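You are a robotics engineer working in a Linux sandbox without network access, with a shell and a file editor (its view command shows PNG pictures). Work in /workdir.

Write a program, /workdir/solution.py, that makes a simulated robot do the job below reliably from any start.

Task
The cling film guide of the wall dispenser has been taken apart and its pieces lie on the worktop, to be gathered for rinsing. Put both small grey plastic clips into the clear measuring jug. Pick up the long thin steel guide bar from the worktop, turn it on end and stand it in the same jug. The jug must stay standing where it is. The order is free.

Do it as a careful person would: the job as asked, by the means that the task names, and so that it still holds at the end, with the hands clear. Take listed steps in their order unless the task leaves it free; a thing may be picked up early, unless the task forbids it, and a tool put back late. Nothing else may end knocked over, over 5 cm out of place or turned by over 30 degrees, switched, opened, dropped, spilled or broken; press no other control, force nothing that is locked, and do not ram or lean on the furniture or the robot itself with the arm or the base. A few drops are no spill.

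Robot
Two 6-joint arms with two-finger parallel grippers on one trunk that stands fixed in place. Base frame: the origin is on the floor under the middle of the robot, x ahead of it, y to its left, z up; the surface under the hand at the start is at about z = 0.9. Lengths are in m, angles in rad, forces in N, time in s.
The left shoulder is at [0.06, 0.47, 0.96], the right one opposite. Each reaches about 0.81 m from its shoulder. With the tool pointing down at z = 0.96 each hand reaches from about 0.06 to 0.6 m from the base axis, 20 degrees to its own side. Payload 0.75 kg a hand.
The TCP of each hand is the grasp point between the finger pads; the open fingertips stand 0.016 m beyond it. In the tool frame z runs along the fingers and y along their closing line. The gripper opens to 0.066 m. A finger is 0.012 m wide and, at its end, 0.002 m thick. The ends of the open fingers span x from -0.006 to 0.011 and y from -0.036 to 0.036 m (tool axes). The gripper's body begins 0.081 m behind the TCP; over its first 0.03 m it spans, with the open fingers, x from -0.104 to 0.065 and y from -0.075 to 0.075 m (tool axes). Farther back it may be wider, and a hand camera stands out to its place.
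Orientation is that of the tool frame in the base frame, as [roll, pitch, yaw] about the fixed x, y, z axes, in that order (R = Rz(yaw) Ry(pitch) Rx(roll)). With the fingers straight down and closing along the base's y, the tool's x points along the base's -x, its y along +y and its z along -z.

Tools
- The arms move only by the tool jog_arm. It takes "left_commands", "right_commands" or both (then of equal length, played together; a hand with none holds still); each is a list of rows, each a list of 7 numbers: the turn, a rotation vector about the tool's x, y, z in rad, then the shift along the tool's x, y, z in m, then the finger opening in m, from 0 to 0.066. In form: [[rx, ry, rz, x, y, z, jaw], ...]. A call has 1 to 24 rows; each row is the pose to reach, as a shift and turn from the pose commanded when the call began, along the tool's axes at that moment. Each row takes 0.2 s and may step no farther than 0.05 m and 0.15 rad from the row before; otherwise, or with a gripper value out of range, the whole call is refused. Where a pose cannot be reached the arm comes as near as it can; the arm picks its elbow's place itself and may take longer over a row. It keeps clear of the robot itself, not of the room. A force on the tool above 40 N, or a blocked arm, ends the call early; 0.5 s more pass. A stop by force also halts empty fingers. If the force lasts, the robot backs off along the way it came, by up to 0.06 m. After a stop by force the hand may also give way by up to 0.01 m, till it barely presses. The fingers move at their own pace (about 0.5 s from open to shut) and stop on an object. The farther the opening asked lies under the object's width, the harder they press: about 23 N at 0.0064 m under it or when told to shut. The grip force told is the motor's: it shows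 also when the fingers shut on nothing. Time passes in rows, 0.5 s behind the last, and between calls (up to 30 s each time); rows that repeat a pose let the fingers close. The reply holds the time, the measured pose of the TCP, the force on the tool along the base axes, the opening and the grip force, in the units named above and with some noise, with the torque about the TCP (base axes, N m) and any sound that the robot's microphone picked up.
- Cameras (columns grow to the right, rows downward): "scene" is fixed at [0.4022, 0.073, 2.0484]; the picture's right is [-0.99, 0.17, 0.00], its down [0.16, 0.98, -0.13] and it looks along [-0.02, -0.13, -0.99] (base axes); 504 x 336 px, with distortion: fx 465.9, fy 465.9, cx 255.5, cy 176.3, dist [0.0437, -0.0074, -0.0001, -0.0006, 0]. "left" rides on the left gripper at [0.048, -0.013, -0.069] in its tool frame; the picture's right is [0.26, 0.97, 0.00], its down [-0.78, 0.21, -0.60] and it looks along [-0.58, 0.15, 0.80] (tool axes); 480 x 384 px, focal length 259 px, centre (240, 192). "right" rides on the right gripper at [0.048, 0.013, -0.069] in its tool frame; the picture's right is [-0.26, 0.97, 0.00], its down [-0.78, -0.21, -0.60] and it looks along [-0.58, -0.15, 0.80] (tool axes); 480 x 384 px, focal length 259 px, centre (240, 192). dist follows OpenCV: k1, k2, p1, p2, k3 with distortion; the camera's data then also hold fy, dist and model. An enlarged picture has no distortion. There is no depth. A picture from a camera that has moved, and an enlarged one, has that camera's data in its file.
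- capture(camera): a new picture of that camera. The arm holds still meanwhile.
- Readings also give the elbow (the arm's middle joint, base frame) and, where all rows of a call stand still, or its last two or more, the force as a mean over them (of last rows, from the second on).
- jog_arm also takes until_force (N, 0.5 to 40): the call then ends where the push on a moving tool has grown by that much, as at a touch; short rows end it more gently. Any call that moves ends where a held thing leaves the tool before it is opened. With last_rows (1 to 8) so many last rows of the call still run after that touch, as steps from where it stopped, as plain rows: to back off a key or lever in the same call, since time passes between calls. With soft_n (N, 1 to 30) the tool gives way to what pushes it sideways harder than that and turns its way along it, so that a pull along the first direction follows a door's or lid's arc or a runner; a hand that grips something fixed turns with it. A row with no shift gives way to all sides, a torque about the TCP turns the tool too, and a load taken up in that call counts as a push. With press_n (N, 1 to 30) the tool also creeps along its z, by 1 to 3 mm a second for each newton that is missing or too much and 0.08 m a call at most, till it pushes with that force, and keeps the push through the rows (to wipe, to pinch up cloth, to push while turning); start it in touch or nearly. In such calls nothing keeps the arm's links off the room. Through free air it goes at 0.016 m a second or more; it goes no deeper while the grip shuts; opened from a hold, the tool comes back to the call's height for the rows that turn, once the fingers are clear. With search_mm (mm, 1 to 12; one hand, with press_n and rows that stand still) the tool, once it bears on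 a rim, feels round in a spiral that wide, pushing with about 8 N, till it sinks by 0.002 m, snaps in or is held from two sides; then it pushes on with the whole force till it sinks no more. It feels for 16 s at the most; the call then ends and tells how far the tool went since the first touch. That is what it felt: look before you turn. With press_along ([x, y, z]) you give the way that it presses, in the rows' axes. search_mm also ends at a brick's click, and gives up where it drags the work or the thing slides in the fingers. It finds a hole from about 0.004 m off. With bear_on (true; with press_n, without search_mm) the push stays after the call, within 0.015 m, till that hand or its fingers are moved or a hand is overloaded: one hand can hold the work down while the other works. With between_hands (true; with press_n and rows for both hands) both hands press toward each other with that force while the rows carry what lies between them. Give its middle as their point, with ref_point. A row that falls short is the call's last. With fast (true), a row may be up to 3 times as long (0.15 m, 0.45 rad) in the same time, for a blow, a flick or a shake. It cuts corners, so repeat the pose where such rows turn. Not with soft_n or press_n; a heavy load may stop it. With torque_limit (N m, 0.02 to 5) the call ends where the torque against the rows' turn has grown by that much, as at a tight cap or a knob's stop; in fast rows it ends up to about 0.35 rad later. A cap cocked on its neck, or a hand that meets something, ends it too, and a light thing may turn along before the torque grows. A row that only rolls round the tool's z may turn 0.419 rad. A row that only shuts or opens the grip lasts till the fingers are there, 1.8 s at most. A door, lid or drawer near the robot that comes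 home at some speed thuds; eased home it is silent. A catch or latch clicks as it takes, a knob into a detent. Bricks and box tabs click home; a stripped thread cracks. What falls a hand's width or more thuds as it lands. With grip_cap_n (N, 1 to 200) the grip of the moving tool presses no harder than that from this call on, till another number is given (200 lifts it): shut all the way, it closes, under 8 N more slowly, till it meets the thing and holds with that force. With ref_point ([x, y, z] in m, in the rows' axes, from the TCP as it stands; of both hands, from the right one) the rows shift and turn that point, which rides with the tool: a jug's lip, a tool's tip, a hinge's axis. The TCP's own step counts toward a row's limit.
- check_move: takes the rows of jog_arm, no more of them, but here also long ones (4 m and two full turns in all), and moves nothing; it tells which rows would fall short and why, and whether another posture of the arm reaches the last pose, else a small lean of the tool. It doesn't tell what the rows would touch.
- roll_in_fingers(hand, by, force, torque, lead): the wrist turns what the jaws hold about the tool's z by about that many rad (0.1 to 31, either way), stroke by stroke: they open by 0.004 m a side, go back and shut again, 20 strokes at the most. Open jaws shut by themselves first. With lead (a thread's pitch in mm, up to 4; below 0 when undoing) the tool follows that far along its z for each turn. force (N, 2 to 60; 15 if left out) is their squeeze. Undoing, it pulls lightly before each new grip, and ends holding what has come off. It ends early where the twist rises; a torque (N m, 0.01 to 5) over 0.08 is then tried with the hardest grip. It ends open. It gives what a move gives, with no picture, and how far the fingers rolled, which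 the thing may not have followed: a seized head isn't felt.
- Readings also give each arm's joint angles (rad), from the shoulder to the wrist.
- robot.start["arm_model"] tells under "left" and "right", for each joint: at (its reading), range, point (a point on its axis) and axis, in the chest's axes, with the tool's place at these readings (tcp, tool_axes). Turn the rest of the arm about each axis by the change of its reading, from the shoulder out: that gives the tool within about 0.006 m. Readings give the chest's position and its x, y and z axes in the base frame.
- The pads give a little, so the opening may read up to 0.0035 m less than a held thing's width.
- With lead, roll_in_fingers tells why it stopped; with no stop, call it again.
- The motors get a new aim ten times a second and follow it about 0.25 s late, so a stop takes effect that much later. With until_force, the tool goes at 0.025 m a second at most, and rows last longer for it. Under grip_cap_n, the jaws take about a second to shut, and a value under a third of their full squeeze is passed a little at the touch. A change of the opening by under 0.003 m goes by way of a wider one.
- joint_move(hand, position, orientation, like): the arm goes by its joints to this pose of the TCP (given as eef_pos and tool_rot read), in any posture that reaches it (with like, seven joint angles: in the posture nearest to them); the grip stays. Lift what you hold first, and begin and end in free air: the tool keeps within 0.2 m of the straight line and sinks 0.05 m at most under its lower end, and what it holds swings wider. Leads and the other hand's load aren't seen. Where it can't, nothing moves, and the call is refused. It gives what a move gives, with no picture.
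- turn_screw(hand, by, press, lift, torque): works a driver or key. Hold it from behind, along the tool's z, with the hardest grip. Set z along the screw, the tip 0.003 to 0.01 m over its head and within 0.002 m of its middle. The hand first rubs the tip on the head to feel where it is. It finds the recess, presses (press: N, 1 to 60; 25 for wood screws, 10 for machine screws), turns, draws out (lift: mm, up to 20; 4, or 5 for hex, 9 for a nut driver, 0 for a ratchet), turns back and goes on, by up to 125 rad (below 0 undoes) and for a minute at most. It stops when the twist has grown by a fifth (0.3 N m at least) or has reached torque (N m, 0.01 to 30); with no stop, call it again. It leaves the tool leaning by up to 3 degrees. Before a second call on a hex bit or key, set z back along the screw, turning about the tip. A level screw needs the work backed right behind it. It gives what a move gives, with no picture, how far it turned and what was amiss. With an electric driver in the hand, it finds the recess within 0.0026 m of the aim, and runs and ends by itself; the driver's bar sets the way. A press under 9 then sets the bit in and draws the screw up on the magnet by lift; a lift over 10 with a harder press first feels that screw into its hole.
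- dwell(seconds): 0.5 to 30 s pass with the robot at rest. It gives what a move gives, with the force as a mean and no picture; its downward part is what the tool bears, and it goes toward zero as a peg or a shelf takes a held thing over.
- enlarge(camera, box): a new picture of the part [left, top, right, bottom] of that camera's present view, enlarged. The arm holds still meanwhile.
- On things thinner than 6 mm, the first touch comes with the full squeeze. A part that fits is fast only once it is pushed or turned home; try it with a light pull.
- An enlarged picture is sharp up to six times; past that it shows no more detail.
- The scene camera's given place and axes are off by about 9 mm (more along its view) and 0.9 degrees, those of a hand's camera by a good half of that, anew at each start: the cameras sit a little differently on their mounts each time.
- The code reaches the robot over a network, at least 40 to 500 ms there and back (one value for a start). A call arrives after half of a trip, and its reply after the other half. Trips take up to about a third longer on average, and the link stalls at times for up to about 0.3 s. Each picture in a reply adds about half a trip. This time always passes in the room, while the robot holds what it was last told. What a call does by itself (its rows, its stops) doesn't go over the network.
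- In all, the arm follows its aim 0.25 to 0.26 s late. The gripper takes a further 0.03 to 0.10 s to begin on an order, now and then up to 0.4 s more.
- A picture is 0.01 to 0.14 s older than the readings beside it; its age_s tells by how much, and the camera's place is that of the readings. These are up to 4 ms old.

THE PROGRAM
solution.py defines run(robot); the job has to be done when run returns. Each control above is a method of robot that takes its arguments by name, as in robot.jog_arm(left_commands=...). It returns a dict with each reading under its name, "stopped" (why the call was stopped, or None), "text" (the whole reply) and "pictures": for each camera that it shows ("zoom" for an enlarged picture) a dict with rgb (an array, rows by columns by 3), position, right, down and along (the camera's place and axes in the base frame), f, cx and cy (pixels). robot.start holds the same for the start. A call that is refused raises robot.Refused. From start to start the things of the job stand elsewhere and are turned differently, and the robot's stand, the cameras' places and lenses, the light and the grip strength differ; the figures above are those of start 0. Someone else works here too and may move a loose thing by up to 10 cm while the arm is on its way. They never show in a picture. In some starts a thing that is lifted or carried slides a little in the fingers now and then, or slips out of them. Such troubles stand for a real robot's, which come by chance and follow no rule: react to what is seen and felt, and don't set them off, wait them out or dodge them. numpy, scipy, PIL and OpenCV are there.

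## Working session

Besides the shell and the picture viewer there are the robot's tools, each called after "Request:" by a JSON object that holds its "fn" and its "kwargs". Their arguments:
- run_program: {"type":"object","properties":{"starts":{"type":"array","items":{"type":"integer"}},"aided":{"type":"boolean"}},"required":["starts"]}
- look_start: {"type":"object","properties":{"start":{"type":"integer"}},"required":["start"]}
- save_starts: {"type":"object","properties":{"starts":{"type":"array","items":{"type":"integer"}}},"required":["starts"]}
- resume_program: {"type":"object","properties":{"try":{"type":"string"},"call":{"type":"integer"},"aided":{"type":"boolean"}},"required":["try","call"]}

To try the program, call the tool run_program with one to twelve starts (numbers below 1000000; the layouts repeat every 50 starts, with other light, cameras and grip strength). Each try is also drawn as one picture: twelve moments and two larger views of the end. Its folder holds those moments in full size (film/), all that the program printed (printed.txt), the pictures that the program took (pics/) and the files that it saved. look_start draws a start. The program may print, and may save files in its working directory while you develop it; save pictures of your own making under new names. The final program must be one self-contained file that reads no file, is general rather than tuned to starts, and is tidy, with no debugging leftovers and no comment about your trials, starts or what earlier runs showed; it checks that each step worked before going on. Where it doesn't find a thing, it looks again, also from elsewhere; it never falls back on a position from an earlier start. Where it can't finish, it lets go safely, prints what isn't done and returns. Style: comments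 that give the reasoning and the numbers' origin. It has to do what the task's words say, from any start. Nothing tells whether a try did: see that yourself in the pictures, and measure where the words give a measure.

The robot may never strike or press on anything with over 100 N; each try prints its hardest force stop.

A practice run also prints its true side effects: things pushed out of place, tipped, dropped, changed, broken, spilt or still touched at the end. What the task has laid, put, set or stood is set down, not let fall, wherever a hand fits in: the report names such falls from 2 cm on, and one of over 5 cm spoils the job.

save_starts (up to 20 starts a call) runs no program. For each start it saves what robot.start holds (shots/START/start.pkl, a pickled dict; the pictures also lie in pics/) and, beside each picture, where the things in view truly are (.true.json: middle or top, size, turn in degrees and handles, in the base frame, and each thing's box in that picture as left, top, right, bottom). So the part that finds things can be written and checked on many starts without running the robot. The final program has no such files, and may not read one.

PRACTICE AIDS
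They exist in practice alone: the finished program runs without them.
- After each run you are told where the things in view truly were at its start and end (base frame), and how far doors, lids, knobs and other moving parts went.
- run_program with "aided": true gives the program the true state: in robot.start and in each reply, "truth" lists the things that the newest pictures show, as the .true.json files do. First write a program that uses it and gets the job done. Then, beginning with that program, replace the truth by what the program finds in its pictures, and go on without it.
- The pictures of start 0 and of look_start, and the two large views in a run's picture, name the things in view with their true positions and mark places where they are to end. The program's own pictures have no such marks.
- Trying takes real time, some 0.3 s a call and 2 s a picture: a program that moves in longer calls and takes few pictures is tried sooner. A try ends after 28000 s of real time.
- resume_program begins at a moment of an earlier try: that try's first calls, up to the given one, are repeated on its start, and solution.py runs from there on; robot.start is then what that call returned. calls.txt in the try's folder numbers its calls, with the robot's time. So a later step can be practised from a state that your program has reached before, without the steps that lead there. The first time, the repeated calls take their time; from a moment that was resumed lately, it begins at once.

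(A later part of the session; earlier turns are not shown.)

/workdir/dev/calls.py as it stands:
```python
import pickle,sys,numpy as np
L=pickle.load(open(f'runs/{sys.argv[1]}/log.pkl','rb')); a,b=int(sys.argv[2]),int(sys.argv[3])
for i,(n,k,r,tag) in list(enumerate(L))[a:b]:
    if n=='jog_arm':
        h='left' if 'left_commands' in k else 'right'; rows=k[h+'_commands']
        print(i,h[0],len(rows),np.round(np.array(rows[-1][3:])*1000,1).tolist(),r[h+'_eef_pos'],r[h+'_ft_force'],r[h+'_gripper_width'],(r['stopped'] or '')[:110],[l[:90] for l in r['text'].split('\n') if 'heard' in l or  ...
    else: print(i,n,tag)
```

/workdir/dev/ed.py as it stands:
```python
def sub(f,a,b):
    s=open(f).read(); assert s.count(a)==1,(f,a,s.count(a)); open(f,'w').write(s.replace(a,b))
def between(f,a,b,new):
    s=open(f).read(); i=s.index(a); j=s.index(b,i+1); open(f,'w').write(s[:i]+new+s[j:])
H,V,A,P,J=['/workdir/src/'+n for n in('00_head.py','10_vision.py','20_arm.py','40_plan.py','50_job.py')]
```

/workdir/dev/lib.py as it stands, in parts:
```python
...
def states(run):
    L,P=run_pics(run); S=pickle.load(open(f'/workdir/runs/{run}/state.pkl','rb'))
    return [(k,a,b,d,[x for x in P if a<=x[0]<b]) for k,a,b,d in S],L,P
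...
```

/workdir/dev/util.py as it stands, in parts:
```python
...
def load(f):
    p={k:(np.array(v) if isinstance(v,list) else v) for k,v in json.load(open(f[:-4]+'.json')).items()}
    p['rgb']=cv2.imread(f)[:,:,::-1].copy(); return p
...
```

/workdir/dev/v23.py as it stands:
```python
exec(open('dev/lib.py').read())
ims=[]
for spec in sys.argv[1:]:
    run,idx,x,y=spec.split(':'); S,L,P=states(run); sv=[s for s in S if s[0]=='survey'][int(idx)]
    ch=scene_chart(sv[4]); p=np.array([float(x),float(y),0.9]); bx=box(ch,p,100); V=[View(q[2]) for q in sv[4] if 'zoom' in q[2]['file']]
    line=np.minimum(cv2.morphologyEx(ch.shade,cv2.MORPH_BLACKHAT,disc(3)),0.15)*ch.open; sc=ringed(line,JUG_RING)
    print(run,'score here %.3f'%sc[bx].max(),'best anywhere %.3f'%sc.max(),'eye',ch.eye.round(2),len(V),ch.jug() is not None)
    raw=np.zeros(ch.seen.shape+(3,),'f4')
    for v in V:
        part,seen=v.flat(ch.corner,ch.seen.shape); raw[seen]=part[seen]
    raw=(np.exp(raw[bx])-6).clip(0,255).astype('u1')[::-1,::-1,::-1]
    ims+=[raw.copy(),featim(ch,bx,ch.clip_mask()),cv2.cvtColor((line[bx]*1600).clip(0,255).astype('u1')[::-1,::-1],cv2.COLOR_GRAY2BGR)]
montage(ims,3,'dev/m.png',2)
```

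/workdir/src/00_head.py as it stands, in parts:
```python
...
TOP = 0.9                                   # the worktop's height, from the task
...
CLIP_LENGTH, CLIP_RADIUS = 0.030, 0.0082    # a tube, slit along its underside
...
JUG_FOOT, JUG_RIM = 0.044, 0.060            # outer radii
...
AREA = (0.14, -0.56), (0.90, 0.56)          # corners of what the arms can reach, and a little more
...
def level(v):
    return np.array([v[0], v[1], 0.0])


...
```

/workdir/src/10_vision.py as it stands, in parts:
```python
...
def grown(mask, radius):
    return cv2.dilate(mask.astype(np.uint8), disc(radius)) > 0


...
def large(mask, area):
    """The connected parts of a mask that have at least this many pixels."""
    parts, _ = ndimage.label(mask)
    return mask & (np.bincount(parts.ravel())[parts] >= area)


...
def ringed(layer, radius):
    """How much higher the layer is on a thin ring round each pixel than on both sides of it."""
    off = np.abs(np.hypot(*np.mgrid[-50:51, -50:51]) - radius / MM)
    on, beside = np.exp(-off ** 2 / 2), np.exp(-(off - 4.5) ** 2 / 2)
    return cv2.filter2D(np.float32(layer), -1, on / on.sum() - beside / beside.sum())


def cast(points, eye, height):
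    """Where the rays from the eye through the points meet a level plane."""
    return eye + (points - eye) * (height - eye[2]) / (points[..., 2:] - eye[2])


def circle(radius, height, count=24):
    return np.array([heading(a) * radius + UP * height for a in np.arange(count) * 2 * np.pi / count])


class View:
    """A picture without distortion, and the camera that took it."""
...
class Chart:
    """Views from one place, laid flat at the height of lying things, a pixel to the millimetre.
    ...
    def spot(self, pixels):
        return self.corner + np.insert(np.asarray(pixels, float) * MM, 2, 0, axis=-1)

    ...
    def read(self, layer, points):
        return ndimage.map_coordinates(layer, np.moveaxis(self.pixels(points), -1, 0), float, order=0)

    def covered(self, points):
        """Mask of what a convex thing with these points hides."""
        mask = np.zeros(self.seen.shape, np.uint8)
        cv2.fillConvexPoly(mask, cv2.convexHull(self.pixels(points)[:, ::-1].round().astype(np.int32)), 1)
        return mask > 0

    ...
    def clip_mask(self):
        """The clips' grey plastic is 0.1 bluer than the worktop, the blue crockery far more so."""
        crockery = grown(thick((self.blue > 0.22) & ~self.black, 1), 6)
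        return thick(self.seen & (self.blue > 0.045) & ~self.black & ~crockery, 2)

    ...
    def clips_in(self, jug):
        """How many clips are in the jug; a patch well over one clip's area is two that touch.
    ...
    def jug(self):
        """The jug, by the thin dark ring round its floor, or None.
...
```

Request:
{"fn": "run_program", "kwargs": {"starts": [24,25,26,27,28,29,30,31,32,33], "aided": true}}

```text
start 24: the program ran to its end; ended at 197 s after 160 calls; force stops 0; side effects: none; picture: runs/016_start24/film.png
truly, at the start (base frame, m): film clip middle [0.259, 0.093, 0.907], turned -82.0 degrees; measuring jug middle [0.543, -0.067, 0.972], turned 23.0 degrees; film clip middle [0.265, -0.238, 0.907], turned 46.0 degrees; guide bar middle [0.367, 0.017, 0.907], turned -91.0 degrees; lid middle [0.59, 0.45, 0.959], turned -84.0 degrees; food box middle [0.59, 0.45, 0.93], turned -84.0 degrees; cherry tomato middle [0.594, -0.341, 0.922], turned -10.0 degrees; cherry tomato middle [0.61, -0.368, 0.922], turned -90.0 degrees; cereal bowl middle [0.61, -0.35, 0.934], turned -90.0 degrees; tomato middle [0.63, -0.56, 0.931], turned -90.0 degrees; side plate middle [0.62, -0.57, 0.91], turned -70.0 degrees; cherry tomato middle [0.626, -0.341, 0.922], turned -50.0 degrees; bread roll middle [0.59, 0.27, 0.923]; top left kitchen unit drawer middle [0.521, 0.445, 0.777], slid to 0.0 (shut 0.0, open 0.575)
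truly, at the end (base frame, m): measuring jug middle [0.543, -0.068, 0.972], turned 24.0 degrees; film clip middle [0.537, -0.104, 0.912], turned 104.0 degrees; guide bar middle [0.489, -0.116, 1.057], turned -131.0 degrees; lid middle [0.59, 0.45, 0.959], turned -84.0 degrees; food box middle [0.59, 0.45, 0.93], turned -84.0 degrees; cherry tomato middle [0.594, -0.341, 0.922], turned -10.0 degrees; cherry tomato middle [0.61, -0.368, 0.922], turned -90.0 degrees; cereal bowl middle [0.61, -0.35, 0.934], turned -90.0 degrees; tomato middle [0.63, -0.56, 0.931], turned -90.0 degrees; side plate middle [0.62, -0.57, 0.91], turned -70.0 degrees; bread roll middle [0.59, 0.27, 0.923]; cherry tomato middle [0.626, -0.341, 0.922], turned -50.0 degrees; top left kitchen unit drawer middle [0.521, 0.445, 0.777], slid to 0.0 (shut 0.0, open 0.575)
truly, parts that move: top left kitchen unit drawer slides from 0 (shut) to 575 (open) mm: 0 at the start, 0 to 0 on the way, 0 at the end; film clip's sprung half turns from -6 (shut) to 28 (open) degrees: -6 at the start, -6.1 to -6 on the way, -6 at the end; film clip's sprung half turns from -6 (shut) to 28 (open) degrees: -6 at the start, -6 to -6 on the way, -6 at the end; film clip's sprung half turns from -6 (shut) to 28 (open) degrees: -6 at the start, -6 to -6 on the way, -6 at the end; top right kitchen unit drawer slides from 0 (shut) to 575 (open) mm: 0 at the start, 0 to 0 on the way, 0 at the end; film clip's sprung half turns from -6 (shut) to 28 (open) degrees: -6 at the start, -6 to -6 on the way, -6 at the end; second right kitchen unit drawer slides from 0 (shut) to 575 (open) mm: 0 at the start, 0 to 0 on the way, 0 at the end; film clip's sprung half turns from -6 (shut) to 28 (open) degrees: -6.1 at the start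, -6.1 to -6.1 on the way, -6.1 at the end
setback: the right hand does not find the thing where it lay
setback: the right hand lost what it held
done: both clips and the bar are in the jug

start 25: the program ran to its end; ended at 221 s after 181 calls; force stops 0; side effects: none; picture: runs/016_start25/film.png
truly, at the start (base frame, m): film clip middle [0.322, 0.047, 0.907], turned 101.0 degrees; measuring jug middle [0.531, 0.016, 0.972], turned -160.0 degrees; film clip middle [0.304, -0.021, 0.907], turned 153.0 degrees; guide bar middle [0.41, 0.01, 0.907], turned -90.0 degrees; lid middle [0.64, 0.5, 0.959], turned -84.0 degrees; food box middle [0.64, 0.5, 0.93], turned -84.0 degrees; bread roll middle [0.64, 0.32, 0.923]; tomato middle [0.68, -0.51, 0.931], turned -90.0 degrees
truly, at the end (base frame, m): film clip middle [0.522, 0.023, 0.911], turned -137.0 degrees; measuring jug middle [0.532, 0.016, 0.972], turned -160.0 degrees; guide bar middle [0.491, 0.038, 1.059], turned -17.0 degrees; lid middle [0.64, 0.5, 0.959], turned -84.0 degrees; food box middle [0.64, 0.5, 0.93], turned -84.0 degrees; bread roll middle [0.64, 0.32, 0.923]; tomato middle [0.68, -0.51, 0.931], turned -90.0 degrees
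truly, parts that move: film clip's sprung half turns from -6 (shut) to 28 (open) degrees: -6 at the start, -6 to -6 on the way, -6 at the end; film clip's sprung half turns from -6 (shut) to 28 (open) degrees: -6 at the start, -6 to -6 on the way, -6 at the end; top right kitchen unit drawer slides from 0 (shut) to 575 (open) mm: 0 at the start, 0 to 0 on the way, 0 at the end; second right kitchen unit drawer slides from 0 (shut) to 575 (open) mm: 0 at the start, 0 to 0 on the way, 0 at the end; film clip's sprung half turns from -6 (shut) to 28 (open) degrees: -6.1 at the start, -6.1 to -6.1 on the way, -6.1 at the end; film clip's sprung half turns from -6 (shut) to 28 (open) degrees: -6.1 at the start, -6.1 to -6.1 on the way, -6.1 at the end; film clip's sprung half turns from -6 (shut) to 28 (open) degrees: -6.1 at the start, -6.1 to -6.1 on the way, -6.1 at the end; film clip's sprung half turns from -6 (shut) to 28 (open) degrees: -6.1 at the start, -6.1 to -6.1 on the way, -6.1 at the end
setback: the hand and the scene camera disagree about a clip's place
done: both clips and the bar are in the jug

start 26: the program ran to its end; ended at 207 s after 168 calls; force stops 0; side effects: none; picture: runs/016_start26/film.png
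truly, at the start (base frame, m): film clip middle [0.291, 0.025, 0.907], turned 25.0 degrees; measuring jug middle [0.582, -0.049, 0.972], turned 82.0 degrees; film clip middle [0.33, -0.161, 0.907], turned 125.0 degrees; guide bar middle [0.437, -0.058, 0.907], turned 76.0 degrees; lid middle [0.64, 0.45, 0.959], turned -84.0 degrees; film clip's sprung half middle [0.338, -0.155, 0.908], turned to -6.0 degrees (shut -6.0, open 28.0); food box middle [0.64, 0.45, 0.93], turned -84.0 degrees; cherry tomato middle [0.644, -0.341, 0.922], turned -10.0 degrees; cherry tomato middle [0.66, -0.368, 0.922], turned -90.0 degrees; cereal bowl middle [0.66, -0.35, 0.934], turned -90.0 degrees
truly, at the end (base frame, m): film clip middle [0.568, -0.045, 0.912], turned 24.0 degrees; measuring jug middle [0.582, -0.049, 0.972], turned 82.0 degrees; film clip middle [0.555, -0.089, 0.91], turned -25.0 degrees; guide bar middle [0.551, -0.115, 1.057], turned 56.0 degrees; lid middle [0.64, 0.45, 0.959], turned -84.0 degrees; food box middle [0.64, 0.45, 0.93], turned -84.0 degrees; cherry tomato middle [0.644, -0.341, 0.922], turned -10.0 degrees
truly, parts that move: film clip's sprung half turns from -6 (shut) to 28 (open) degrees: -6 at the start, -6 to -6 on the way, -6 at the end; film clip's sprung half turns from -6 (shut) to 28 (open) degrees: -6 at the start, -6 to -6 on the way, -6 at the end; film clip's sprung half turns from -6 (shut) to 28 (open) degrees: -6 at the start, -6 to -6 on the way, -6 at the end; second right kitchen unit drawer slides from 0 (shut) to 575 (open) mm: 0 at the start, 0 to 0 on the way, 0 at the end; film clip's sprung half turns from -6 (shut) to 28 (open) degrees: -6 at the start, -6 to -6 on the way, -6 at the end; film clip's sprung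 half turns from -6 (shut) to 28 (open) degrees: -6.1 at the start, -6.1 to -6.1 on the way, -6.1 at the end; film clip's sprung half turns from -6 (shut) to 28 (open) degrees: -6.1 at the start, -6.1 to -6.1 on the way, -6.1 at the end; film clip's sprung half turns from -6 (shut) to 28 (open) degrees: -6.1 at the start, -6.1 to -6.1 on the way, -6.1 at the end
setback: the right hand does not find the thing where it lay
done: both clips and the bar are in the jug

start 27: the program ran to its end; ended at 190 s after 175 calls; force stops 0; side effects: none; picture: runs/016_start27/film.png
truly, at the start (base frame, m): film clip middle [0.273, -0.093, 0.907], turned -27.0 degrees; measuring jug middle [0.54, -0.131, 0.972], turned -34.0 degrees; film clip middle [0.295, 0.0, 0.907], turned -37.0 degrees; guide bar middle [0.356, -0.119, 0.907], turned -85.0 degrees; lid middle [0.59, 0.45, 0.959], turned -84.0 degrees; food box middle [0.59, 0.45, 0.93], turned -84.0 degrees; cherry tomato middle [0.594, -0.341, 0.922], turned -10.0 degrees; cherry tomato middle [0.61, -0.368, 0.922], turned -90.0 degrees; cereal bowl middle [0.61, -0.35, 0.934], turned -90.0 degrees; tomato middle [0.63, -0.56, 0.931], turned -90.0 degrees; side plate middle [0.62, -0.57, 0.91], turned -70.0 degrees; cherry tomato middle [0.626, -0.341, 0.922], turned -50.0 degrees; bread roll middle [0.59, 0.27, 0.923]; film clip's sprung half middle [0.269, -0.101, 0.908], turned to -6.0 degrees (shut -6.0, open 28.0)
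truly, at the end (base frame, m): film clip middle [0.517, -0.114, 0.912], turned -57.0 degrees; measuring jug middle [0.539, -0.132, 0.972], turned -34.0 degrees; guide bar middle [0.474, -0.142, 1.059], turned -165.0 degrees; lid middle [0.59, 0.45, 0.959], turned -84.0 degrees; food box middle [0.59, 0.45, 0.93], turned -84.0 degrees; cherry tomato middle [0.594, -0.341, 0.922], turned -10.0 degrees; cherry tomato middle [0.61, -0.368, 0.922], turned -90.0 degrees; cereal bowl middle [0.61, -0.35, 0.934], turned -90.0 degrees; tomato middle [0.63, -0.56, 0.931], turned -90.0 degrees; side plate middle [0.62, -0.57, 0.91], turned -70.0 degrees; bread roll middle [0.59, 0.27, 0.923]; cherry tomato middle [0.626, -0.341, 0.922], turned -50.0 degrees
truly, parts that move: film clip's sprung half turns from -6 (shut) to 28 (open) degrees: -6 at the start, -6 to -6 on the way, -6 at the end; film clip's sprung half turns from -6 (shut) to 28 (open) degrees: -6 at the start, -6 to -6 on the way, -6 at the end; film clip's sprung half turns from -6 (shut) to 28 (open) degrees: -6 at the start, -6 to -6 on the way, -6 at the end; top right kitchen unit drawer slides from 0 (shut) to 575 (open) mm: 0 at the start, 0 to 0 on the way, 0 at the end; film clip's sprung half turns from -6 (shut) to 28 (open) degrees: -6.1 at the start, -6.1 to -6.1 on the way, -6.1 at the end; film clip's sprung half turns from -6 (shut) to 28 (open) degrees: -6.1 at the start, -6.1 to -6.1 on the way, -6.1 at the end; film clip's sprung half turns from -6 (shut) to 28 (open) degrees: -6.1 at the start, -6.1 to -6.1 on the way, -6.1 at the end; film clip's sprung half turns from -6 (shut) to 28 (open) degrees: -6.1 at the start, -6.1 to -6.1 on the way, -6.1 at the end
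done: both clips and the bar are in the jug

start 28: the program ran to its end; ended at 290 s after 214 calls; force stops 0; side effects: none; picture: runs/016_start28/film.png
truly, at the start (base frame, m): film clip middle [0.293, 0.16, 0.907], turned -148.0 degrees; measuring jug middle [0.547, 0.021, 0.972], turned -32.0 degrees; film clip middle [0.266, -0.088, 0.907], turned -166.0 degrees; guide bar middle [0.372, -0.018, 0.907], turned -85.0 degrees; lid middle [0.59, 0.5, 0.959], turned -84.0 degrees; food box middle [0.59, 0.5, 0.93], turned -84.0 degrees; film clip's sprung half middle [0.288, 0.168, 0.908], turned to -6.0 degrees (shut -6.0, open 28.0); bread roll middle [0.59, 0.32, 0.923]; tomato middle [0.63, -0.51, 0.931], turned -90.0 degrees; side plate middle [0.62, -0.52, 0.91], turned -70.0 degrees; cherry tomato middle [0.61, -0.318, 0.922], turned -90.0 degrees; cereal bowl middle [0.61, -0.3, 0.934], turned -90.0 degrees
truly, at the end (base frame, m): film clip middle [0.526, 0.037, 0.912], turned -162.0 degrees; measuring jug middle [0.548, 0.021, 0.972], turned -32.0 degrees; film clip middle [0.523, 0.066, 0.912], turned -163.0 degrees; guide bar middle [0.477, 0.039, 1.057], turned -9.0 degrees; lid middle [0.59, 0.5, 0.959], turned -84.0 degrees; food box middle [0.59, 0.5, 0.93], turned -84.0 degrees; tomato middle [0.63, -0.51, 0.931], turned -90.0 degrees; bread roll middle [0.59, 0.32, 0.923]; side plate middle [0.62, -0.52, 0.91], turned -70.0 degrees; cherry tomato middle [0.61, -0.318, 0.922], turned -90.0 degrees; cereal bowl middle [0.61, -0.3, 0.934], turned -90.0 degrees
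truly, parts that move: film clip's sprung half turns from -6 (shut) to 28 (open) degrees: -6 at the start, -6 to -6 on the way, -6 at the end; film clip's sprung half turns from -6 (shut) to 28 (open) degrees: -6 at the start, -6 to -6 on the way, -6 at the end; film clip's sprung half turns from -6 (shut) to 28 (open) degrees: -6 at the start, -6 to -6 on the way, -6 at the end; film clip's sprung half turns from -6 (shut) to 28 (open) degrees: -6 at the start, -6 to -6 on the way, -6 at the end; film clip's sprung half turns from -6 (shut) to 28 (open) degrees: -6 at the start, -6 to -6 on the way, -6 at the end; top right kitchen unit drawer slides from 0 (shut) to 575 (open) mm: 0 at the start, 0 to 0 on the way, 0 at the end; second right kitchen unit drawer slides from 0 (shut) to 575 (open) mm: 0 at the start, 0 to 0 on the way, 0 at the end; film clip's sprung half turns from -6 (shut) to 28 (open) degrees: -6.1 at the start, -6.1 to -6.1 on the way, -6.1 at the end
setback: the left hand does not find the thing where it lay
setback: the hand and the scene camera disagree about a clip's place
done: both clips and the bar are in the jug

start 29: the program ran to its end; ended at 230 s after 180 calls; force stops 0; side effects: none; picture: runs/016_start29/film.png
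truly, at the start (base frame, m): film clip middle [0.308, 0.085, 0.907], turned 144.0 degrees; measuring jug middle [0.485, -0.024, 0.972], turned -56.0 degrees; film clip middle [0.399, -0.199, 0.907], turned -139.0 degrees; guide bar middle [0.36, -0.04, 0.907], turned -90.0 degrees; lid middle [0.59, 0.45, 0.959], turned -84.0 degrees; food box middle [0.59, 0.45, 0.93], turned -84.0 degrees; film clip's sprung half middle [0.392, -0.192, 0.908], turned to -6.0 degrees (shut -6.0, open 28.0); cherry tomato middle [0.594, -0.341, 0.922], turned -10.0 degrees; cherry tomato middle [0.61, -0.368, 0.922], turned -90.0 degrees; cereal bowl middle [0.61, -0.35, 0.934], turned -90.0 degrees; tomato middle [0.63, -0.56, 0.931], turned -90.0 degrees; side plate middle [0.62, -0.57, 0.91], turned -70.0 degrees; bread roll middle [0.59, 0.27, 0.923]; cherry tomato middle [0.626, -0.341, 0.922], turned -50.0 degrees; top left kitchen unit drawer middle [0.521, 0.445, 0.777], slid to 0.0 (shut 0.0, open 0.575)
truly, at the end (base frame, m): film clip middle [0.464, -0.038, 0.908], turned -53.0 degrees; measuring jug middle [0.485, -0.025, 0.972], turned -56.0 degrees; film clip middle [0.477, 0.027, 0.919], turned -99.0 degrees; guide bar middle [0.455, -0.065, 1.059], turned -116.0 degrees; lid middle [0.59, 0.45, 0.959], turned -84.0 degrees; food box middle [0.59, 0.45, 0.93], turned -84.0 degrees; cherry tomato middle [0.594, -0.341, 0.922], turned -10.0 degrees; cherry tomato middle [0.61, -0.368, 0.922], turned -90.0 degrees; cereal bowl middle [0.61, -0.35, 0.934], turned -90.0 degrees; tomato middle [0.63, -0.56, 0.931], turned -90.0 degrees; bread roll middle [0.59, 0.27, 0.923]; side plate middle [0.62, -0.57, 0.91], turned -70.0 degrees; cherry tomato middle [0.626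, -0.341, 0.922], turned -50.0 degrees; top left kitchen unit drawer middle [0.521, 0.445, 0.777], slid to 0.0 (shut 0.0, open 0.575); lunch box catch middle [0.703, 0.483, 0.944], turned to 0.0 degrees (shut 0.0, open 90.0)
truly, parts that move: film clip's sprung half turns from -6 (shut) to 28 (open) degrees: -6 at the start, -6 to -6 on the way, -6 at the end; top left kitchen unit drawer slides from 0 (shut) to 575 (open) mm: 0 at the start, 0 to 0 on the way, 0 at the end; film clip's sprung half turns from -6 (shut) to 28 (open) degrees: -6 at the start, -6 to -6 on the way, -6 at the end; film clip's sprung half turns from -6 (shut) to 28 (open) degrees: -6 at the start, -6 to -6 on the way, -6 at the end; top right kitchen unit drawer slides from 0 (shut) to 575 (open) mm: 0 at the start, 0 to 0 on the way, 0 at the end; second right kitchen unit drawer slides from 0 (shut) to 575 (open) mm: 0 at the start, 0 to 0 on the way, 0 at the end; film clip's sprung half turns from -6 (shut) to 28 (open) degrees: -6.1 at the start, -6.1 to -6.1 on the way, -6.1 at the end; film clip's sprung half turns from -6 (shut) to 28 (open) degrees: -6.1 at the start, -6.1 to -6.1 on the way, -6.1 at the end
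not done: 1 of the 2 clips seen in the jug

start 30: the program ran to its end; ended at 297 s after 205 calls; force stops 0; side effects: none; picture: runs/016_start30/film.png
truly, at the start (base frame, m): film clip middle [0.267, 0.02, 0.907], turned -133.0 degrees; measuring jug middle [0.593, 0.038, 0.972], turned -96.0 degrees; film clip middle [0.292, -0.045, 0.907], turned -160.0 degrees; guide bar middle [0.373, -0.032, 0.907], turned 76.0 degrees; lid middle [0.59, 0.5, 0.959], turned -84.0 degrees; food box middle [0.59, 0.5, 0.93], turned -84.0 degrees; bread roll middle [0.59, 0.32, 0.923]; tomato middle [0.63, -0.51, 0.931], turned -90.0 degrees; side plate middle [0.62, -0.52, 0.91], turned -70.0 degrees; cherry tomato middle [0.594, -0.291, 0.922], turned -10.0 degrees; cherry tomato middle [0.61, -0.318, 0.922], turned -90.0 degrees; cereal bowl middle [0.61, -0.3, 0.934], turned -90.0 degrees; cherry tomato middle [0.626, -0.291, 0.922], turned -50.0 degrees; top left kitchen unit drawer middle [0.521, 0.495, 0.777], slid to 0.0 (shut 0.0, open 0.575)
truly, at the end (base frame, m): film clip middle [0.583, 0.028, 0.915], turned -53.0 degrees; measuring jug middle [0.593, 0.039, 0.972], turned -96.0 degrees; film clip middle [0.595, 0.065, 0.91], turned 15.0 degrees; guide bar middle [0.541, 0.074, 1.059], turned 165.0 degrees; lid middle [0.59, 0.5, 0.959], turned -84.0 degrees; food box middle [0.59, 0.5, 0.93], turned -84.0 degrees; tomato middle [0.63, -0.51, 0.931], turned -90.0 degrees; bread roll middle [0.59, 0.32, 0.923]; side plate middle [0.62, -0.52, 0.91], turned -70.0 degrees; cherry tomato middle [0.594, -0.291, 0.922], turned -10.0 degrees; cherry tomato middle [0.61, -0.318, 0.922], turned -90.0 degrees; cereal bowl middle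 [0.61, -0.3, 0.934], turned -90.0 degrees; cherry tomato middle [0.626, -0.291, 0.922], turned -50.0 degrees; top left kitchen unit drawer middle [0.521, 0.495, 0.777], slid to 0.0 (shut 0.0, open 0.575)
truly, parts that move: top left kitchen unit drawer slides from 0 (shut) to 575 (open) mm: 0 at the start, 0 to 0 on the way, 0 at the end; film clip's sprung half turns from -6 (shut) to 28 (open) degrees: -6 at the start, -6 to -6 on the way, -6 at the end; film clip's sprung half turns from -6 (shut) to 28 (open) degrees: -6 at the start, -6.1 to -6 on the way, -6.1 at the end; top right kitchen unit drawer slides from 0 (shut) to 575 (open) mm: 0 at the start, 0 to 0 on the way, 0 at the end; film clip's sprung half turns from -6 (shut) to 28 (open) degrees: -6.1 at the start, -6.1 to -6.1 on the way, -6.1 at the end; film clip's sprung half turns from -6 (shut) to 28 (open) degrees: -6.1 at the start, -6.1 to -6.1 on the way, -6.1 at the end; film clip's sprung half turns from -6 (shut) to 28 (open) degrees: -6.1 at the start, -6.1 to -6.1 on the way, -6.1 at the end; film clip's sprung half turns from -6 (shut) to 28 (open) degrees: -6.1 at the start, -6.1 to -6.1 on the way, -6.1 at the end
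setback: the hand and the scene camera disagree about a clip's place
done: both clips and the bar are in the jug

start 31: the program ran to its end; ended at 233 s after 181 calls; force stops 0; side effects: none; picture: runs/016_start31/film.png
truly, at the start (base frame, m): film clip middle [0.276, 0.017, 0.907], turned -99.0 degrees; measuring jug middle [0.581, 0.057, 0.972], turned 73.0 degrees; film clip middle [0.338, -0.041, 0.907], turned -52.0 degrees; guide bar middle [0.404, -0.01, 0.907], turned -97.0 degrees; lid middle [0.59, 0.5, 0.959], turned -84.0 degrees; food box middle [0.59, 0.5, 0.93], turned -84.0 degrees; bread roll middle [0.59, 0.32, 0.923]; tomato middle [0.63, -0.51, 0.931], turned -90.0 degrees; side plate middle [0.62, -0.52, 0.91], turned -70.0 degrees; cherry tomato middle [0.594, -0.291, 0.922], turned -10.0 degrees; cherry tomato middle [0.61, -0.318, 0.922], turned -90.0 degrees; cereal bowl middle [0.61, -0.3, 0.934], turned -90.0 degrees; cherry tomato middle [0.626, -0.291, 0.922], turned -50.0 degrees
truly, at the end (base frame, m): measuring jug middle [0.58, 0.057, 0.972], turned 73.0 degrees; film clip middle [0.588, 0.062, 0.911], turned -124.0 degrees; guide bar middle [0.524, 0.067, 1.059], turned -16.0 degrees; lid middle [0.59, 0.5, 0.959], turned -84.0 degrees; food box middle [0.59, 0.5, 0.93], turned -84.0 degrees; tomato middle [0.63, -0.51, 0.931], turned -90.0 degrees; bread roll middle [0.59, 0.32, 0.923]; side plate middle [0.62, -0.52, 0.91], turned -70.0 degrees; cherry tomato middle [0.594, -0.291, 0.922], turned -10.0 degrees; cherry tomato middle [0.61, -0.318, 0.922], turned -90.0 degrees; cereal bowl middle [0.61, -0.3, 0.934], turned -90.0 degrees; cherry tomato middle [0.626, -0.291, 0.922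], turned -50.0 degrees
truly, parts that move: film clip's sprung half turns from -6 (shut) to 28 (open) degrees: -6 at the start, -6 to -6 on the way, -6 at the end; film clip's sprung half turns from -6 (shut) to 28 (open) degrees: -6 at the start, -6 to -6 on the way, -6 at the end; film clip's sprung half turns from -6 (shut) to 28 (open) degrees: -6.1 at the start, -6.1 to -6.1 on the way, -6.1 at the end; film clip's sprung half turns from -6 (shut) to 28 (open) degrees: -6.1 at the start, -6.1 to -6.1 on the way, -6.1 at the end; film clip's sprung half turns from -6 (shut) to 28 (open) degrees: -6.1 at the start, -6.1 to -6.1 on the way, -6.1 at the end; film clip's sprung half turns from -6 (shut) to 28 (open) degrees: -6.1 at the start, -6.1 to -6.1 on the way, -6.1 at the end; film clip's sprung half turns from -6 (shut) to 28 (open) degrees: -6.1 at the start, -6.1 to -6.1 on the way, -6.1 at the end; film clip's sprung half turns from -6 (shut) to 28 (open) degrees: -6.1 at the start, -6.1 to -6.1 on the way, -6.1 at the end
setback: the hand and the scene camera disagree about a clip's place
done: both clips and the bar are in the jug

start 32: the program ran to its end; ended at 253 s after 152 calls; force stops 0; side effects: none; picture: runs/016_start32/film.png
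truly, at the start (base frame, m): film clip middle [0.265, 0.088, 0.907], turned -101.0 degrees; measuring jug middle [0.498, 0.088, 0.972], turned -74.0 degrees; film clip middle [0.346, -0.267, 0.907], turned -155.0 degrees; guide bar middle [0.365, -0.024, 0.907], turned 96.0 degrees; film clip's sprung half middle [0.342, -0.259, 0.908], turned to -6.0 degrees (shut -6.0, open 28.0); lid middle [0.59, 0.45, 0.959], turned -84.0 degrees; food box middle [0.59, 0.45, 0.93], turned -84.0 degrees; cherry tomato middle [0.594, -0.341, 0.922], turned -10.0 degrees; cherry tomato middle [0.61, -0.368, 0.922], turned -90.0 degrees; cereal bowl middle [0.61, -0.35, 0.934], turned -90.0 degrees; tomato middle [0.63, -0.56, 0.931], turned -90.0 degrees; side plate middle [0.62, -0.57, 0.91], turned -70.0 degrees; cherry tomato middle [0.626, -0.341, 0.922], turned -50.0 degrees
truly, at the end (base frame, m): film clip middle [0.493, 0.079, 0.915], turned 71.0 degrees; measuring jug middle [0.498, 0.088, 0.972], turned -74.0 degrees; film clip middle [0.486, 0.139, 0.91], turned -178.0 degrees; guide bar middle [0.449, 0.066, 1.058], turned 37.0 degrees; cherry tomato middle [0.594, -0.341, 0.922], turned -10.0 degrees; cherry tomato middle [0.61, -0.368, 0.922], turned -90.0 degrees; cereal bowl middle [0.61, -0.35, 0.934], turned -90.0 degrees; tomato middle [0.63, -0.56, 0.931], turned -90.0 degrees; side plate middle [0.62, -0.57, 0.91], turned -70.0 degrees; cherry tomato middle [0.626, -0.341, 0.922], turned -50.0 degrees
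truly, parts that move: film clip's sprung half turns from -6 (shut) to 28 (open) degrees: -6 at the start, -6 to -6 on the way, -6 at the end; film clip's sprung half turns from -6 (shut) to 28 (open) degrees: -6 at the start, -6 to -6 on the way, -6 at the end; film clip's sprung half turns from -6 (shut) to 28 (open) degrees: -6 at the start, -6 to -6 on the way, -6 at the end; film clip's sprung half turns from -6 (shut) to 28 (open) degrees: -6.1 at the start, -6.1 to -6.1 on the way, -6.1 at the end; film clip's sprung half turns from -6 (shut) to 28 (open) degrees: -6.1 at the start, -6.1 to -6.1 on the way, -6.1 at the end; film clip's sprung half turns from -6 (shut) to 28 (open) degrees: -6.1 at the start, -6.1 to -6.1 on the way, -6.1 at the end; film clip's sprung half turns from -6 (shut) to 28 (open) degrees: -6.1 at the start, -6.1 to -6.1 on the way, -6.1 at the end; film clip's sprung half turns from -6 (shut) to 28 (open) degrees: -6.1 at the start, -6.1 to -6.1 on the way, -6.1 at the end
done: both clips and the bar are in the jug

start 33: the program ran to its end; ended at 282 s after 212 calls; force stops 0; side effects: none; picture: runs/016_start33/film.png
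truly, at the start (base frame, m): film clip middle [0.291, 0.015, 0.907], turned -70.0 degrees; measuring jug middle [0.517, 0.039, 0.972], turned -124.0 degrees; film clip middle [0.265, -0.158, 0.907], turned -70.0 degrees; guide bar middle [0.384, -0.065, 0.907], turned -92.0 degrees; lid middle [0.59, 0.45, 0.959], turned -84.0 degrees; food box middle [0.59, 0.45, 0.93], turned -84.0 degrees; cherry tomato middle [0.594, -0.341, 0.922], turned -10.0 degrees; film clip's sprung half middle [0.256, -0.161, 0.908], turned to -6.0 degrees (shut -6.0, open 28.0); cereal bowl middle [0.61, -0.35, 0.934], turned -90.0 degrees; cherry tomato middle [0.61, -0.368, 0.922], turned -90.0 degrees; tomato middle [0.63, -0.56, 0.931], turned -90.0 degrees; side plate middle [0.62, -0.57, 0.91], turned -70.0 degrees; cherry tomato middle [0.626, -0.341, 0.922], turned -50.0 degrees; bread roll middle [0.59, 0.27, 0.923]
truly, at the end (base frame, m): measuring jug middle [0.517, 0.039, 0.972], turned -124.0 degrees; film clip middle [0.522, 0.033, 0.91], turned -60.0 degrees; guide bar middle [0.48, 0.017, 1.059], turned -147.0 degrees; lid middle [0.59, 0.45, 0.959], turned -84.0 degrees; cherry tomato middle [0.594, -0.341, 0.922], turned -10.0 degrees; cherry tomato middle [0.61, -0.368, 0.922], turned -90.0 degrees; cereal bowl middle [0.61, -0.35, 0.934], turned -90.0 degrees; tomato middle [0.63, -0.56, 0.931], turned -90.0 degrees; side plate middle [0.62, -0.57, 0.91], turned -70.0 degrees; bread roll middle [0.59, 0.27, 0.923]; cherry tomato middle [0.626, -0.341, 0.922], turned -50.0 degrees
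truly, parts that move: film clip's sprung half turns from -6 (shut) to 28 (open) degrees: -6 at the start, -6 to -6 on the way, -6 at the end; film clip's sprung half turns from -6 (shut) to 28 (open) degrees: -6 at the start, -6 to -6 on the way, -6 at the end; film clip's sprung half turns from -6 (shut) to 28 (open) degrees: -6 at the start, -6 to -6 on the way, -6 at the end; film clip's sprung half turns from -6 (shut) to 28 (open) degrees: -6 at the start, -6 to -6 on the way, -6 at the end; lunch box catch turns from 0 (shut) to 90 (open) degrees: 0 at the start, 0 to 0 on the way, 0 at the end; film clip's sprung half turns from -6 (shut) to 28 (open) degrees: -6.1 at the start, -6.1 to -6.1 on the way, -6.1 at the end; film clip's sprung half turns from -6 (shut) to 28 (open) degrees: -6.1 at the start, -6.1 to -6.1 on the way, -6.1 at the end; film clip's sprung half turns from -6 (shut) to 28 (open) degrees: -6.1 at the start, -6.1 to -6.1 on the way, -6.1 at the end
setback: the left hand does not find the thing where it lay
setback: the left hand does not find the thing where it lay
done: both clips and the bar are in the jug
```

```bash
cd /workdir; cat > dev/n2.sh <<'E'
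#!/bin/bash
for d in runs/$1_start*; do echo "== $d $(grep SURVEY $d/notes.txt | tail -1 | cut -c12-40) $(grep -o 'shift \[[^]]*\] in .' $d/notes.txt | tail -1) takes $(grep -c TAKE $d/notes.txt)"; cut -c1-130 $d/notes.txt | grep "AT FLOOR\|foot seen off None\|STOP\|MOVED\|LAY\|SEARCH\|reach\|Trace\|lost"; done
E
chmod +x dev/n2.sh; dev/n2.sh 016; cut -c1-170 runs/016_start24/notes.txt | grep -v "sight shift\|touch True" | sed -n 1,22p; python dev/v23.py 016_start29:2:0.48:-0.01
```

```text
== runs/016_start24 jug [521, -79] [-9, -6] bar N shift [-6, -7] in 2 takes 4
 98   STOP stopped in row 14 (right hand): the held thing left the tool; the commanded pose is now the measured one
 98 put_in_jug SETBACK the right hand lost what it held
146   AT FLOOR foot(side,lat,z) [-18, -7, 4] rim r 28 lean 18
== runs/016_start25 jug [547, 16] [3, -4] bar Non shift [-19, -1] in 2 takes 4
167   AT FLOOR foot(side,lat,z) [-27, 2, 4] rim r 19 lean 18
== runs/016_start26 jug [582, -59] [2, 4] bar Non shift [-1, 4] in 2 takes 4
154   AT FLOOR foot(side,lat,z) [-25, 1, 3] rim r 21 lean 18
== runs/016_start27 jug [534, -129] [7, -5] bar N shift [-5, 5] in 2 takes 3
161   AT FLOOR foot(side,lat,z) [-14, 6, 4] rim r 28 lean 16
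== runs/016_start28 jug [540, 25] [4, -4] bar Non shift [-22, -6] in 2 takes 5
201   AT FLOOR foot(side,lat,z) [-17, 13, 5] rim r 29 lean 17
== runs/016_start29 jug [474, -17] [-4, -3] bar N shift [-1, 9] in 1 takes 3
107 SEARCH
161   AT FLOOR foot(side,lat,z) [-11, 0, 4] rim r 32 lean 17
176 SEARCH
== runs/016_start30 jug [593, 59] [-2, 6] bar Non shift [19, -17] in 2 takes 4
191   AT FLOOR foot(side,lat,z) [-10, -5, 4] rim r 33 lean 17
== runs/016_start31 jug [576, 45] [0, 1] bar None shift [15, -18] in 2 takes 4
167   AT FLOOR foot(side,lat,z) [-17, -7, 5] rim r 27 lean 17
== runs/016_start32 jug [492, 94] [-3, -7] bar No shift [-8, -4] in 2 takes 3
138   AT FLOOR foot(side,lat,z) [-11, 1, 4] rim r 35 lean 18
== runs/016_start33 jug [529, 56] [4, 6] bar None shift [-5, 10] in 2 takes 5
199   AT FLOOR foot(side,lat,z) [-23, 12, 4] rim r 26 lean 18
 11 SURVEY jug [528, -71] [-2, 1] bar [373, 16] [6, -1] clips [[262, 89], [275, -235]] true [[255, 92, 907], [268, -241, 907]] shift [0, 0] in 0 standing False
 11 TAKE clip right [275, -235] [180.   0.   0.] 0.0 0.038 cost 0.0
 15 sight SETBACK the right hand does not find the thing where it lay
 15 take SETBACK the right hand does not find the thing where it lay
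 15 RECOVER
 28 SURVEY jug [528, -71] [-2, 1] bar [373, 14] [6, -3] clips [[262, 89], [284, -320]] true [[255, 92, 907], [276, -328, 907]] shift [0, 0] in 0 standing False
 28 TAKE clip right [284, -320] [0. 0. 0.] 0.0 0.038 cost 0.1
 54   width 0.0152
 54 PUT_IN_JUG
 67   ! heard: thud
 81 SURVEY jug [522, -78] [-8, -6] bar [367, 8] [0, -9] clips [[255, 83]] true [[255, 92, 907], [545, -101, 912]] shift [-6, -7] in 1 standing False
 81 TAKE clip right [255, 83] [180.  12.  10.] 0.0 0.038 cost 1.4
 95   width 0.0148
 95 PUT_IN_JUG
 98   STOP stopped in row 14 (right hand): the held thing left the tool; the commanded pose is now the measured one
 98   ! heard: thud
 98 put_in_jug SETBACK the right hand lost what it held
 98 RECOVER
111 SURVEY jug [522, -78] [-8, -6] bar [367, 8] [0, -9] clips [] true [[543, -69, 919], [541, -102, 912]] shift [-6, -7] in 2 standing False
111 TAKE bar right [367, 8] [180.  25.   8.] -0.03 0.038 cost 0.8
126   width 0.0128
126 STAND_IN_JUG
016_start29 score here 0.095 best anywhere 0.095 eye [ 0.1  -0.02  2.02] 10 True
```

View /workdir/dev/m.png

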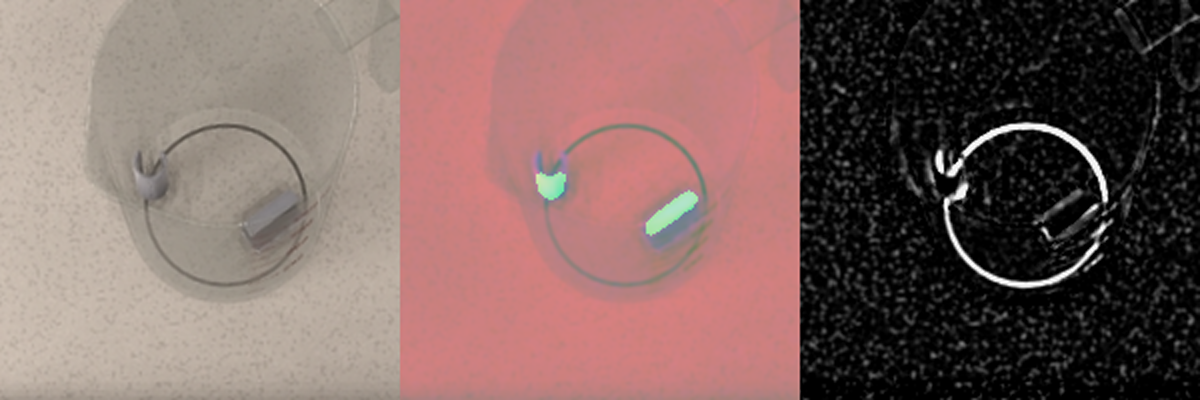

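```bash
cd /workdir && python dev/calls.py 016_start24 86 101 | cut -c1-150; sed -n '/^ 81 TAKE/,/^ 95 PUT/p' runs/016_start24/notes.txt; python - <<'E'
import pickle,numpy as np
L=pickle.load(open('runs/016_start24/log.pkl','rb'))
for i in range(90,99):
    n,k,r,t=L[i]
    c=[(o['centre'],o.get('yaw'),o.get('tilt')) for o in r.get('truth') or [] if o['name']=='film clip']
    print(i,n,r.get('right_grip_force'),r.get('right_tool_rot'),c)
E
grep -h "width" runs/01[3-6]*/notes.txt | awk '{print $3}' | sort | uniq -c | tr '\n' ' '
```

```text
86 r 1 [-1.3, -0.7, -7.3, 38.4] [0.2524, 0.092, 0.9344] [9.8, 28.9, 3.2] 0.038  
87 capture sight
88 r 8 [0.0, 0.0, 0.0, 38.4] [0.2523, 0.092, 0.9232] [6.1, 21.2, 9.6] 0.0382  
89 r 8 [0.0, 0.0, 0.0, 38.4] [0.2525, 0.0923, 0.9232] [6.5, 21.3, 9.7] 0.0379  
90 capture sight
91 r 1 [-0.3, -0.3, -1.4, 38.4] [0.2524, 0.0923, 0.9233] [-0.5, -1.1, 1.1] 0.0379  
92 r 3 [0.0, 0.0, 0.0, 0.0] [0.2527, 0.0925, 0.9243] [3.5, 14.9, 7.2] 0.0148  
93 r 8 [-1.3, -4.1, -90.2, 0.0] [0.2453, 0.0716, 0.9909] [0.0, -4.0, -8.8] 0.0148  
94 r 1 [-3.8, -1.9, -16.4, 0.0] [0.2434, 0.0729, 1.0098] [5.1, 16.7, 0.7] 0.0148  
95 enlarge jug_moved
96 enlarge jug_moved
97 r 14 [178.3, -265.7, -74.2, 0.0] [0.5006, -0.0639, 1.1296] [24.8, 19.1, 12.7] 0.0002 stopped in row 14 (right hand): the held thing left the tool; 
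98 r 3 [0.0, 0.0, 0.0, 30.0] [0.5001, -0.0644, 1.1286] [14.0, 11.0, 4.9] 0.03  
99 r 16 [339.6, -3.7, -300.6, 30.0] [0.297, -0.4742, 1.1663] [11.5, 0.6, 9.5] 0.03  
100 r 3 [0.0, 0.0, 0.0, 66.0] [0.2959, -0.4747, 1.1653] [12.4, 1.3, 10.0] 0.0661  
 81 TAKE clip right [255, 83] [180.  12.  10.] 0.0 0.038 cost 1.4
 83   sight shift [-2, 10] off(tool) [-30, -11] h 90 ang 4
 88   sight shift [2, -1] off(tool) [2, -1] h 19 ang 3
 90   touch True over lowest 23
 91   sight shift [1, 0] off(tool) [2, -2] h 8 ang 0
 95   width 0.0148
 95 PUT_IN_JUG
90 capture None None [([0.259, 0.093, 0.907], -82.0, 3), ([0.541, -0.101, 0.912], 93.0, 158)]
91 jog_arm 0.4 [-2.96, 0.213, -1.372] [([0.259, 0.093, 0.907], -82.0, 3), ([0.541, -0.101, 0.912], 93.0, 158)]
92 jog_arm 29.3 [-2.959, 0.216, -1.37] [([0.259, 0.096, 0.909], -77.0, 9), ([0.541, -0.101, 0.912], 93.0, 158)]
93 jog_arm 28.1 [-2.979, 0.178, -1.389] [([0.252, 0.074, 0.976], -79.0, 8), ([0.541, -0.101, 0.912], 93.0, 158)]
94 jog_arm 29.2 [-2.967, 0.196, -1.377] [([0.25, 0.076, 0.994], -78.0, 9), ([0.541, -0.101, 0.912], 93.0, 158)]
95 enlarge None None [([0.25, 0.076, 0.995], -78.0, 9), ([0.541, -0.101, 0.912], 93.0, 158)]
96 enlarge None None [([0.25, 0.076, 0.995], -78.0, 9), ([0.541, -0.101, 0.912], 93.0, 158)]
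97 jog_arm 22.1 [-3.119, 0.658, -2.024] [([0.542, -0.065, 0.919], 18.0, 90), ([0.537, -0.103, 0.912], 103.0, 158)]
98 jog_arm 0.1 [-3.12, 0.656, -2.025] [([0.542, -0.065, 0.919], 18.0, 90), ([0.537, -0.103, 0.912], 103.0, 158)]
      2 0.0123       1 0.0124       4 0.0125      11 0.0126       9 0.0127       6 0.0128       5 0.0129       1 0.013       1 0.0141       1 0.0148       2 0.015       6 0.0151       9 0.0152      16 0.0153      14 0.0154      14 0.0155       6 0.0156       2 0.0157       4 0.0158       2 0.0159       2 0.0294       2 0.0295       1 0.0322 
```

```bash
cd /workdir && cat > dev/e34.py <<'E'
exec(open('dev/ed.py').read())
between(V,'''    def clips_in(self, jug):''','''    # ---- jug''','''    def clips_in(self, jug):
        """How many clips are in the jug; a patch well over one clip's area is two that touch.

        One on end may show only as a thin blue ring: that scores 0.03, the jug's floor 0.013.
        """
        mask = self.clip_mask() & grown(self.covered(jug.foot + circle(JUG_FOOT, 0.0)), 30)
        parts, count = ndimage.label(mask)
        patches = [self.spot(np.argwhere(parts == index + 1)) for index in range(count)]
        areas = np.array([len(patch) for patch in patches if JUG_FOOT + 0.002 > np.linalg.norm(
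            level(cast(patch.mean(axis=0), self.eye, TOP + 0.012) - jug.foot))])
        floor = self.covered(jug.foot + circle(JUG_FOOT, CLIP_LENGTH)) & ~grown(large(mask, 80), 7)
        rings = ringed(self.blue * ~grown(large(mask, 80), 3), CLIP_RADIUS - 0.0007)
        on_end = ndimage.label(grown(floor & (rings > 0.02), 4))[1]
        return min(2, int((areas >= 80).sum() + (areas > 700).sum() + on_end))

''')
E
python dev/e34.py; cat > dev/v22.py <<'E'
exec(open('dev/lib.py').read())
for run in sorted(os.path.basename(r) for p in sys.argv[1:] for r in glob.glob('runs/%s*'%p)):
    if run=='015_start24': continue
    S,L,P=states(run); out=[]
    for k,a,b,d,pics in S:
        if k=='survey':
            V=[View(p[2]) for p in pics if 'zoom' in p[2]['file']]; firsts=[i for i,v in enumerate(V) if v.lens[0,0]<V[0].lens[0,0]*1.1]
            ch=Chart(V[firsts[-1]:],*AREA); j=ch.jug(); out.append(str(ch.clips_in(j) if j else -1))
    print(run[1:3]+'/'+run[9:]+':'+''.join(out),end=' ')
E
nproc; for p in 013 014 015 016; do python dev/v22.py $p > /tmp/$p.txt 2>&1 & done; wait; cat /tmp/01[3-6].txt
```

```text
2
13/0:011122 13/1:0122 13/2:0122 13/5:0122 13/7:01121 13/8:01122 14/10:01111112 14/11:01222 14/12:00122 14/13:0122 14/14:0122 14/15:0122 14/16:0122 14/9:00122 15/10:01122 15/15:00122 15/17:000122 15/18:0121 15/19:01122 15/20:0122 15/21:0122 15/22:00112 15/23:00122 16/24:00122 16/25:00122 16/26:00122 16/27:0122 16/28:000122 16/29:0122 16/30:00122 16/31:00121 16/32:0122 16/33:001122 
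```

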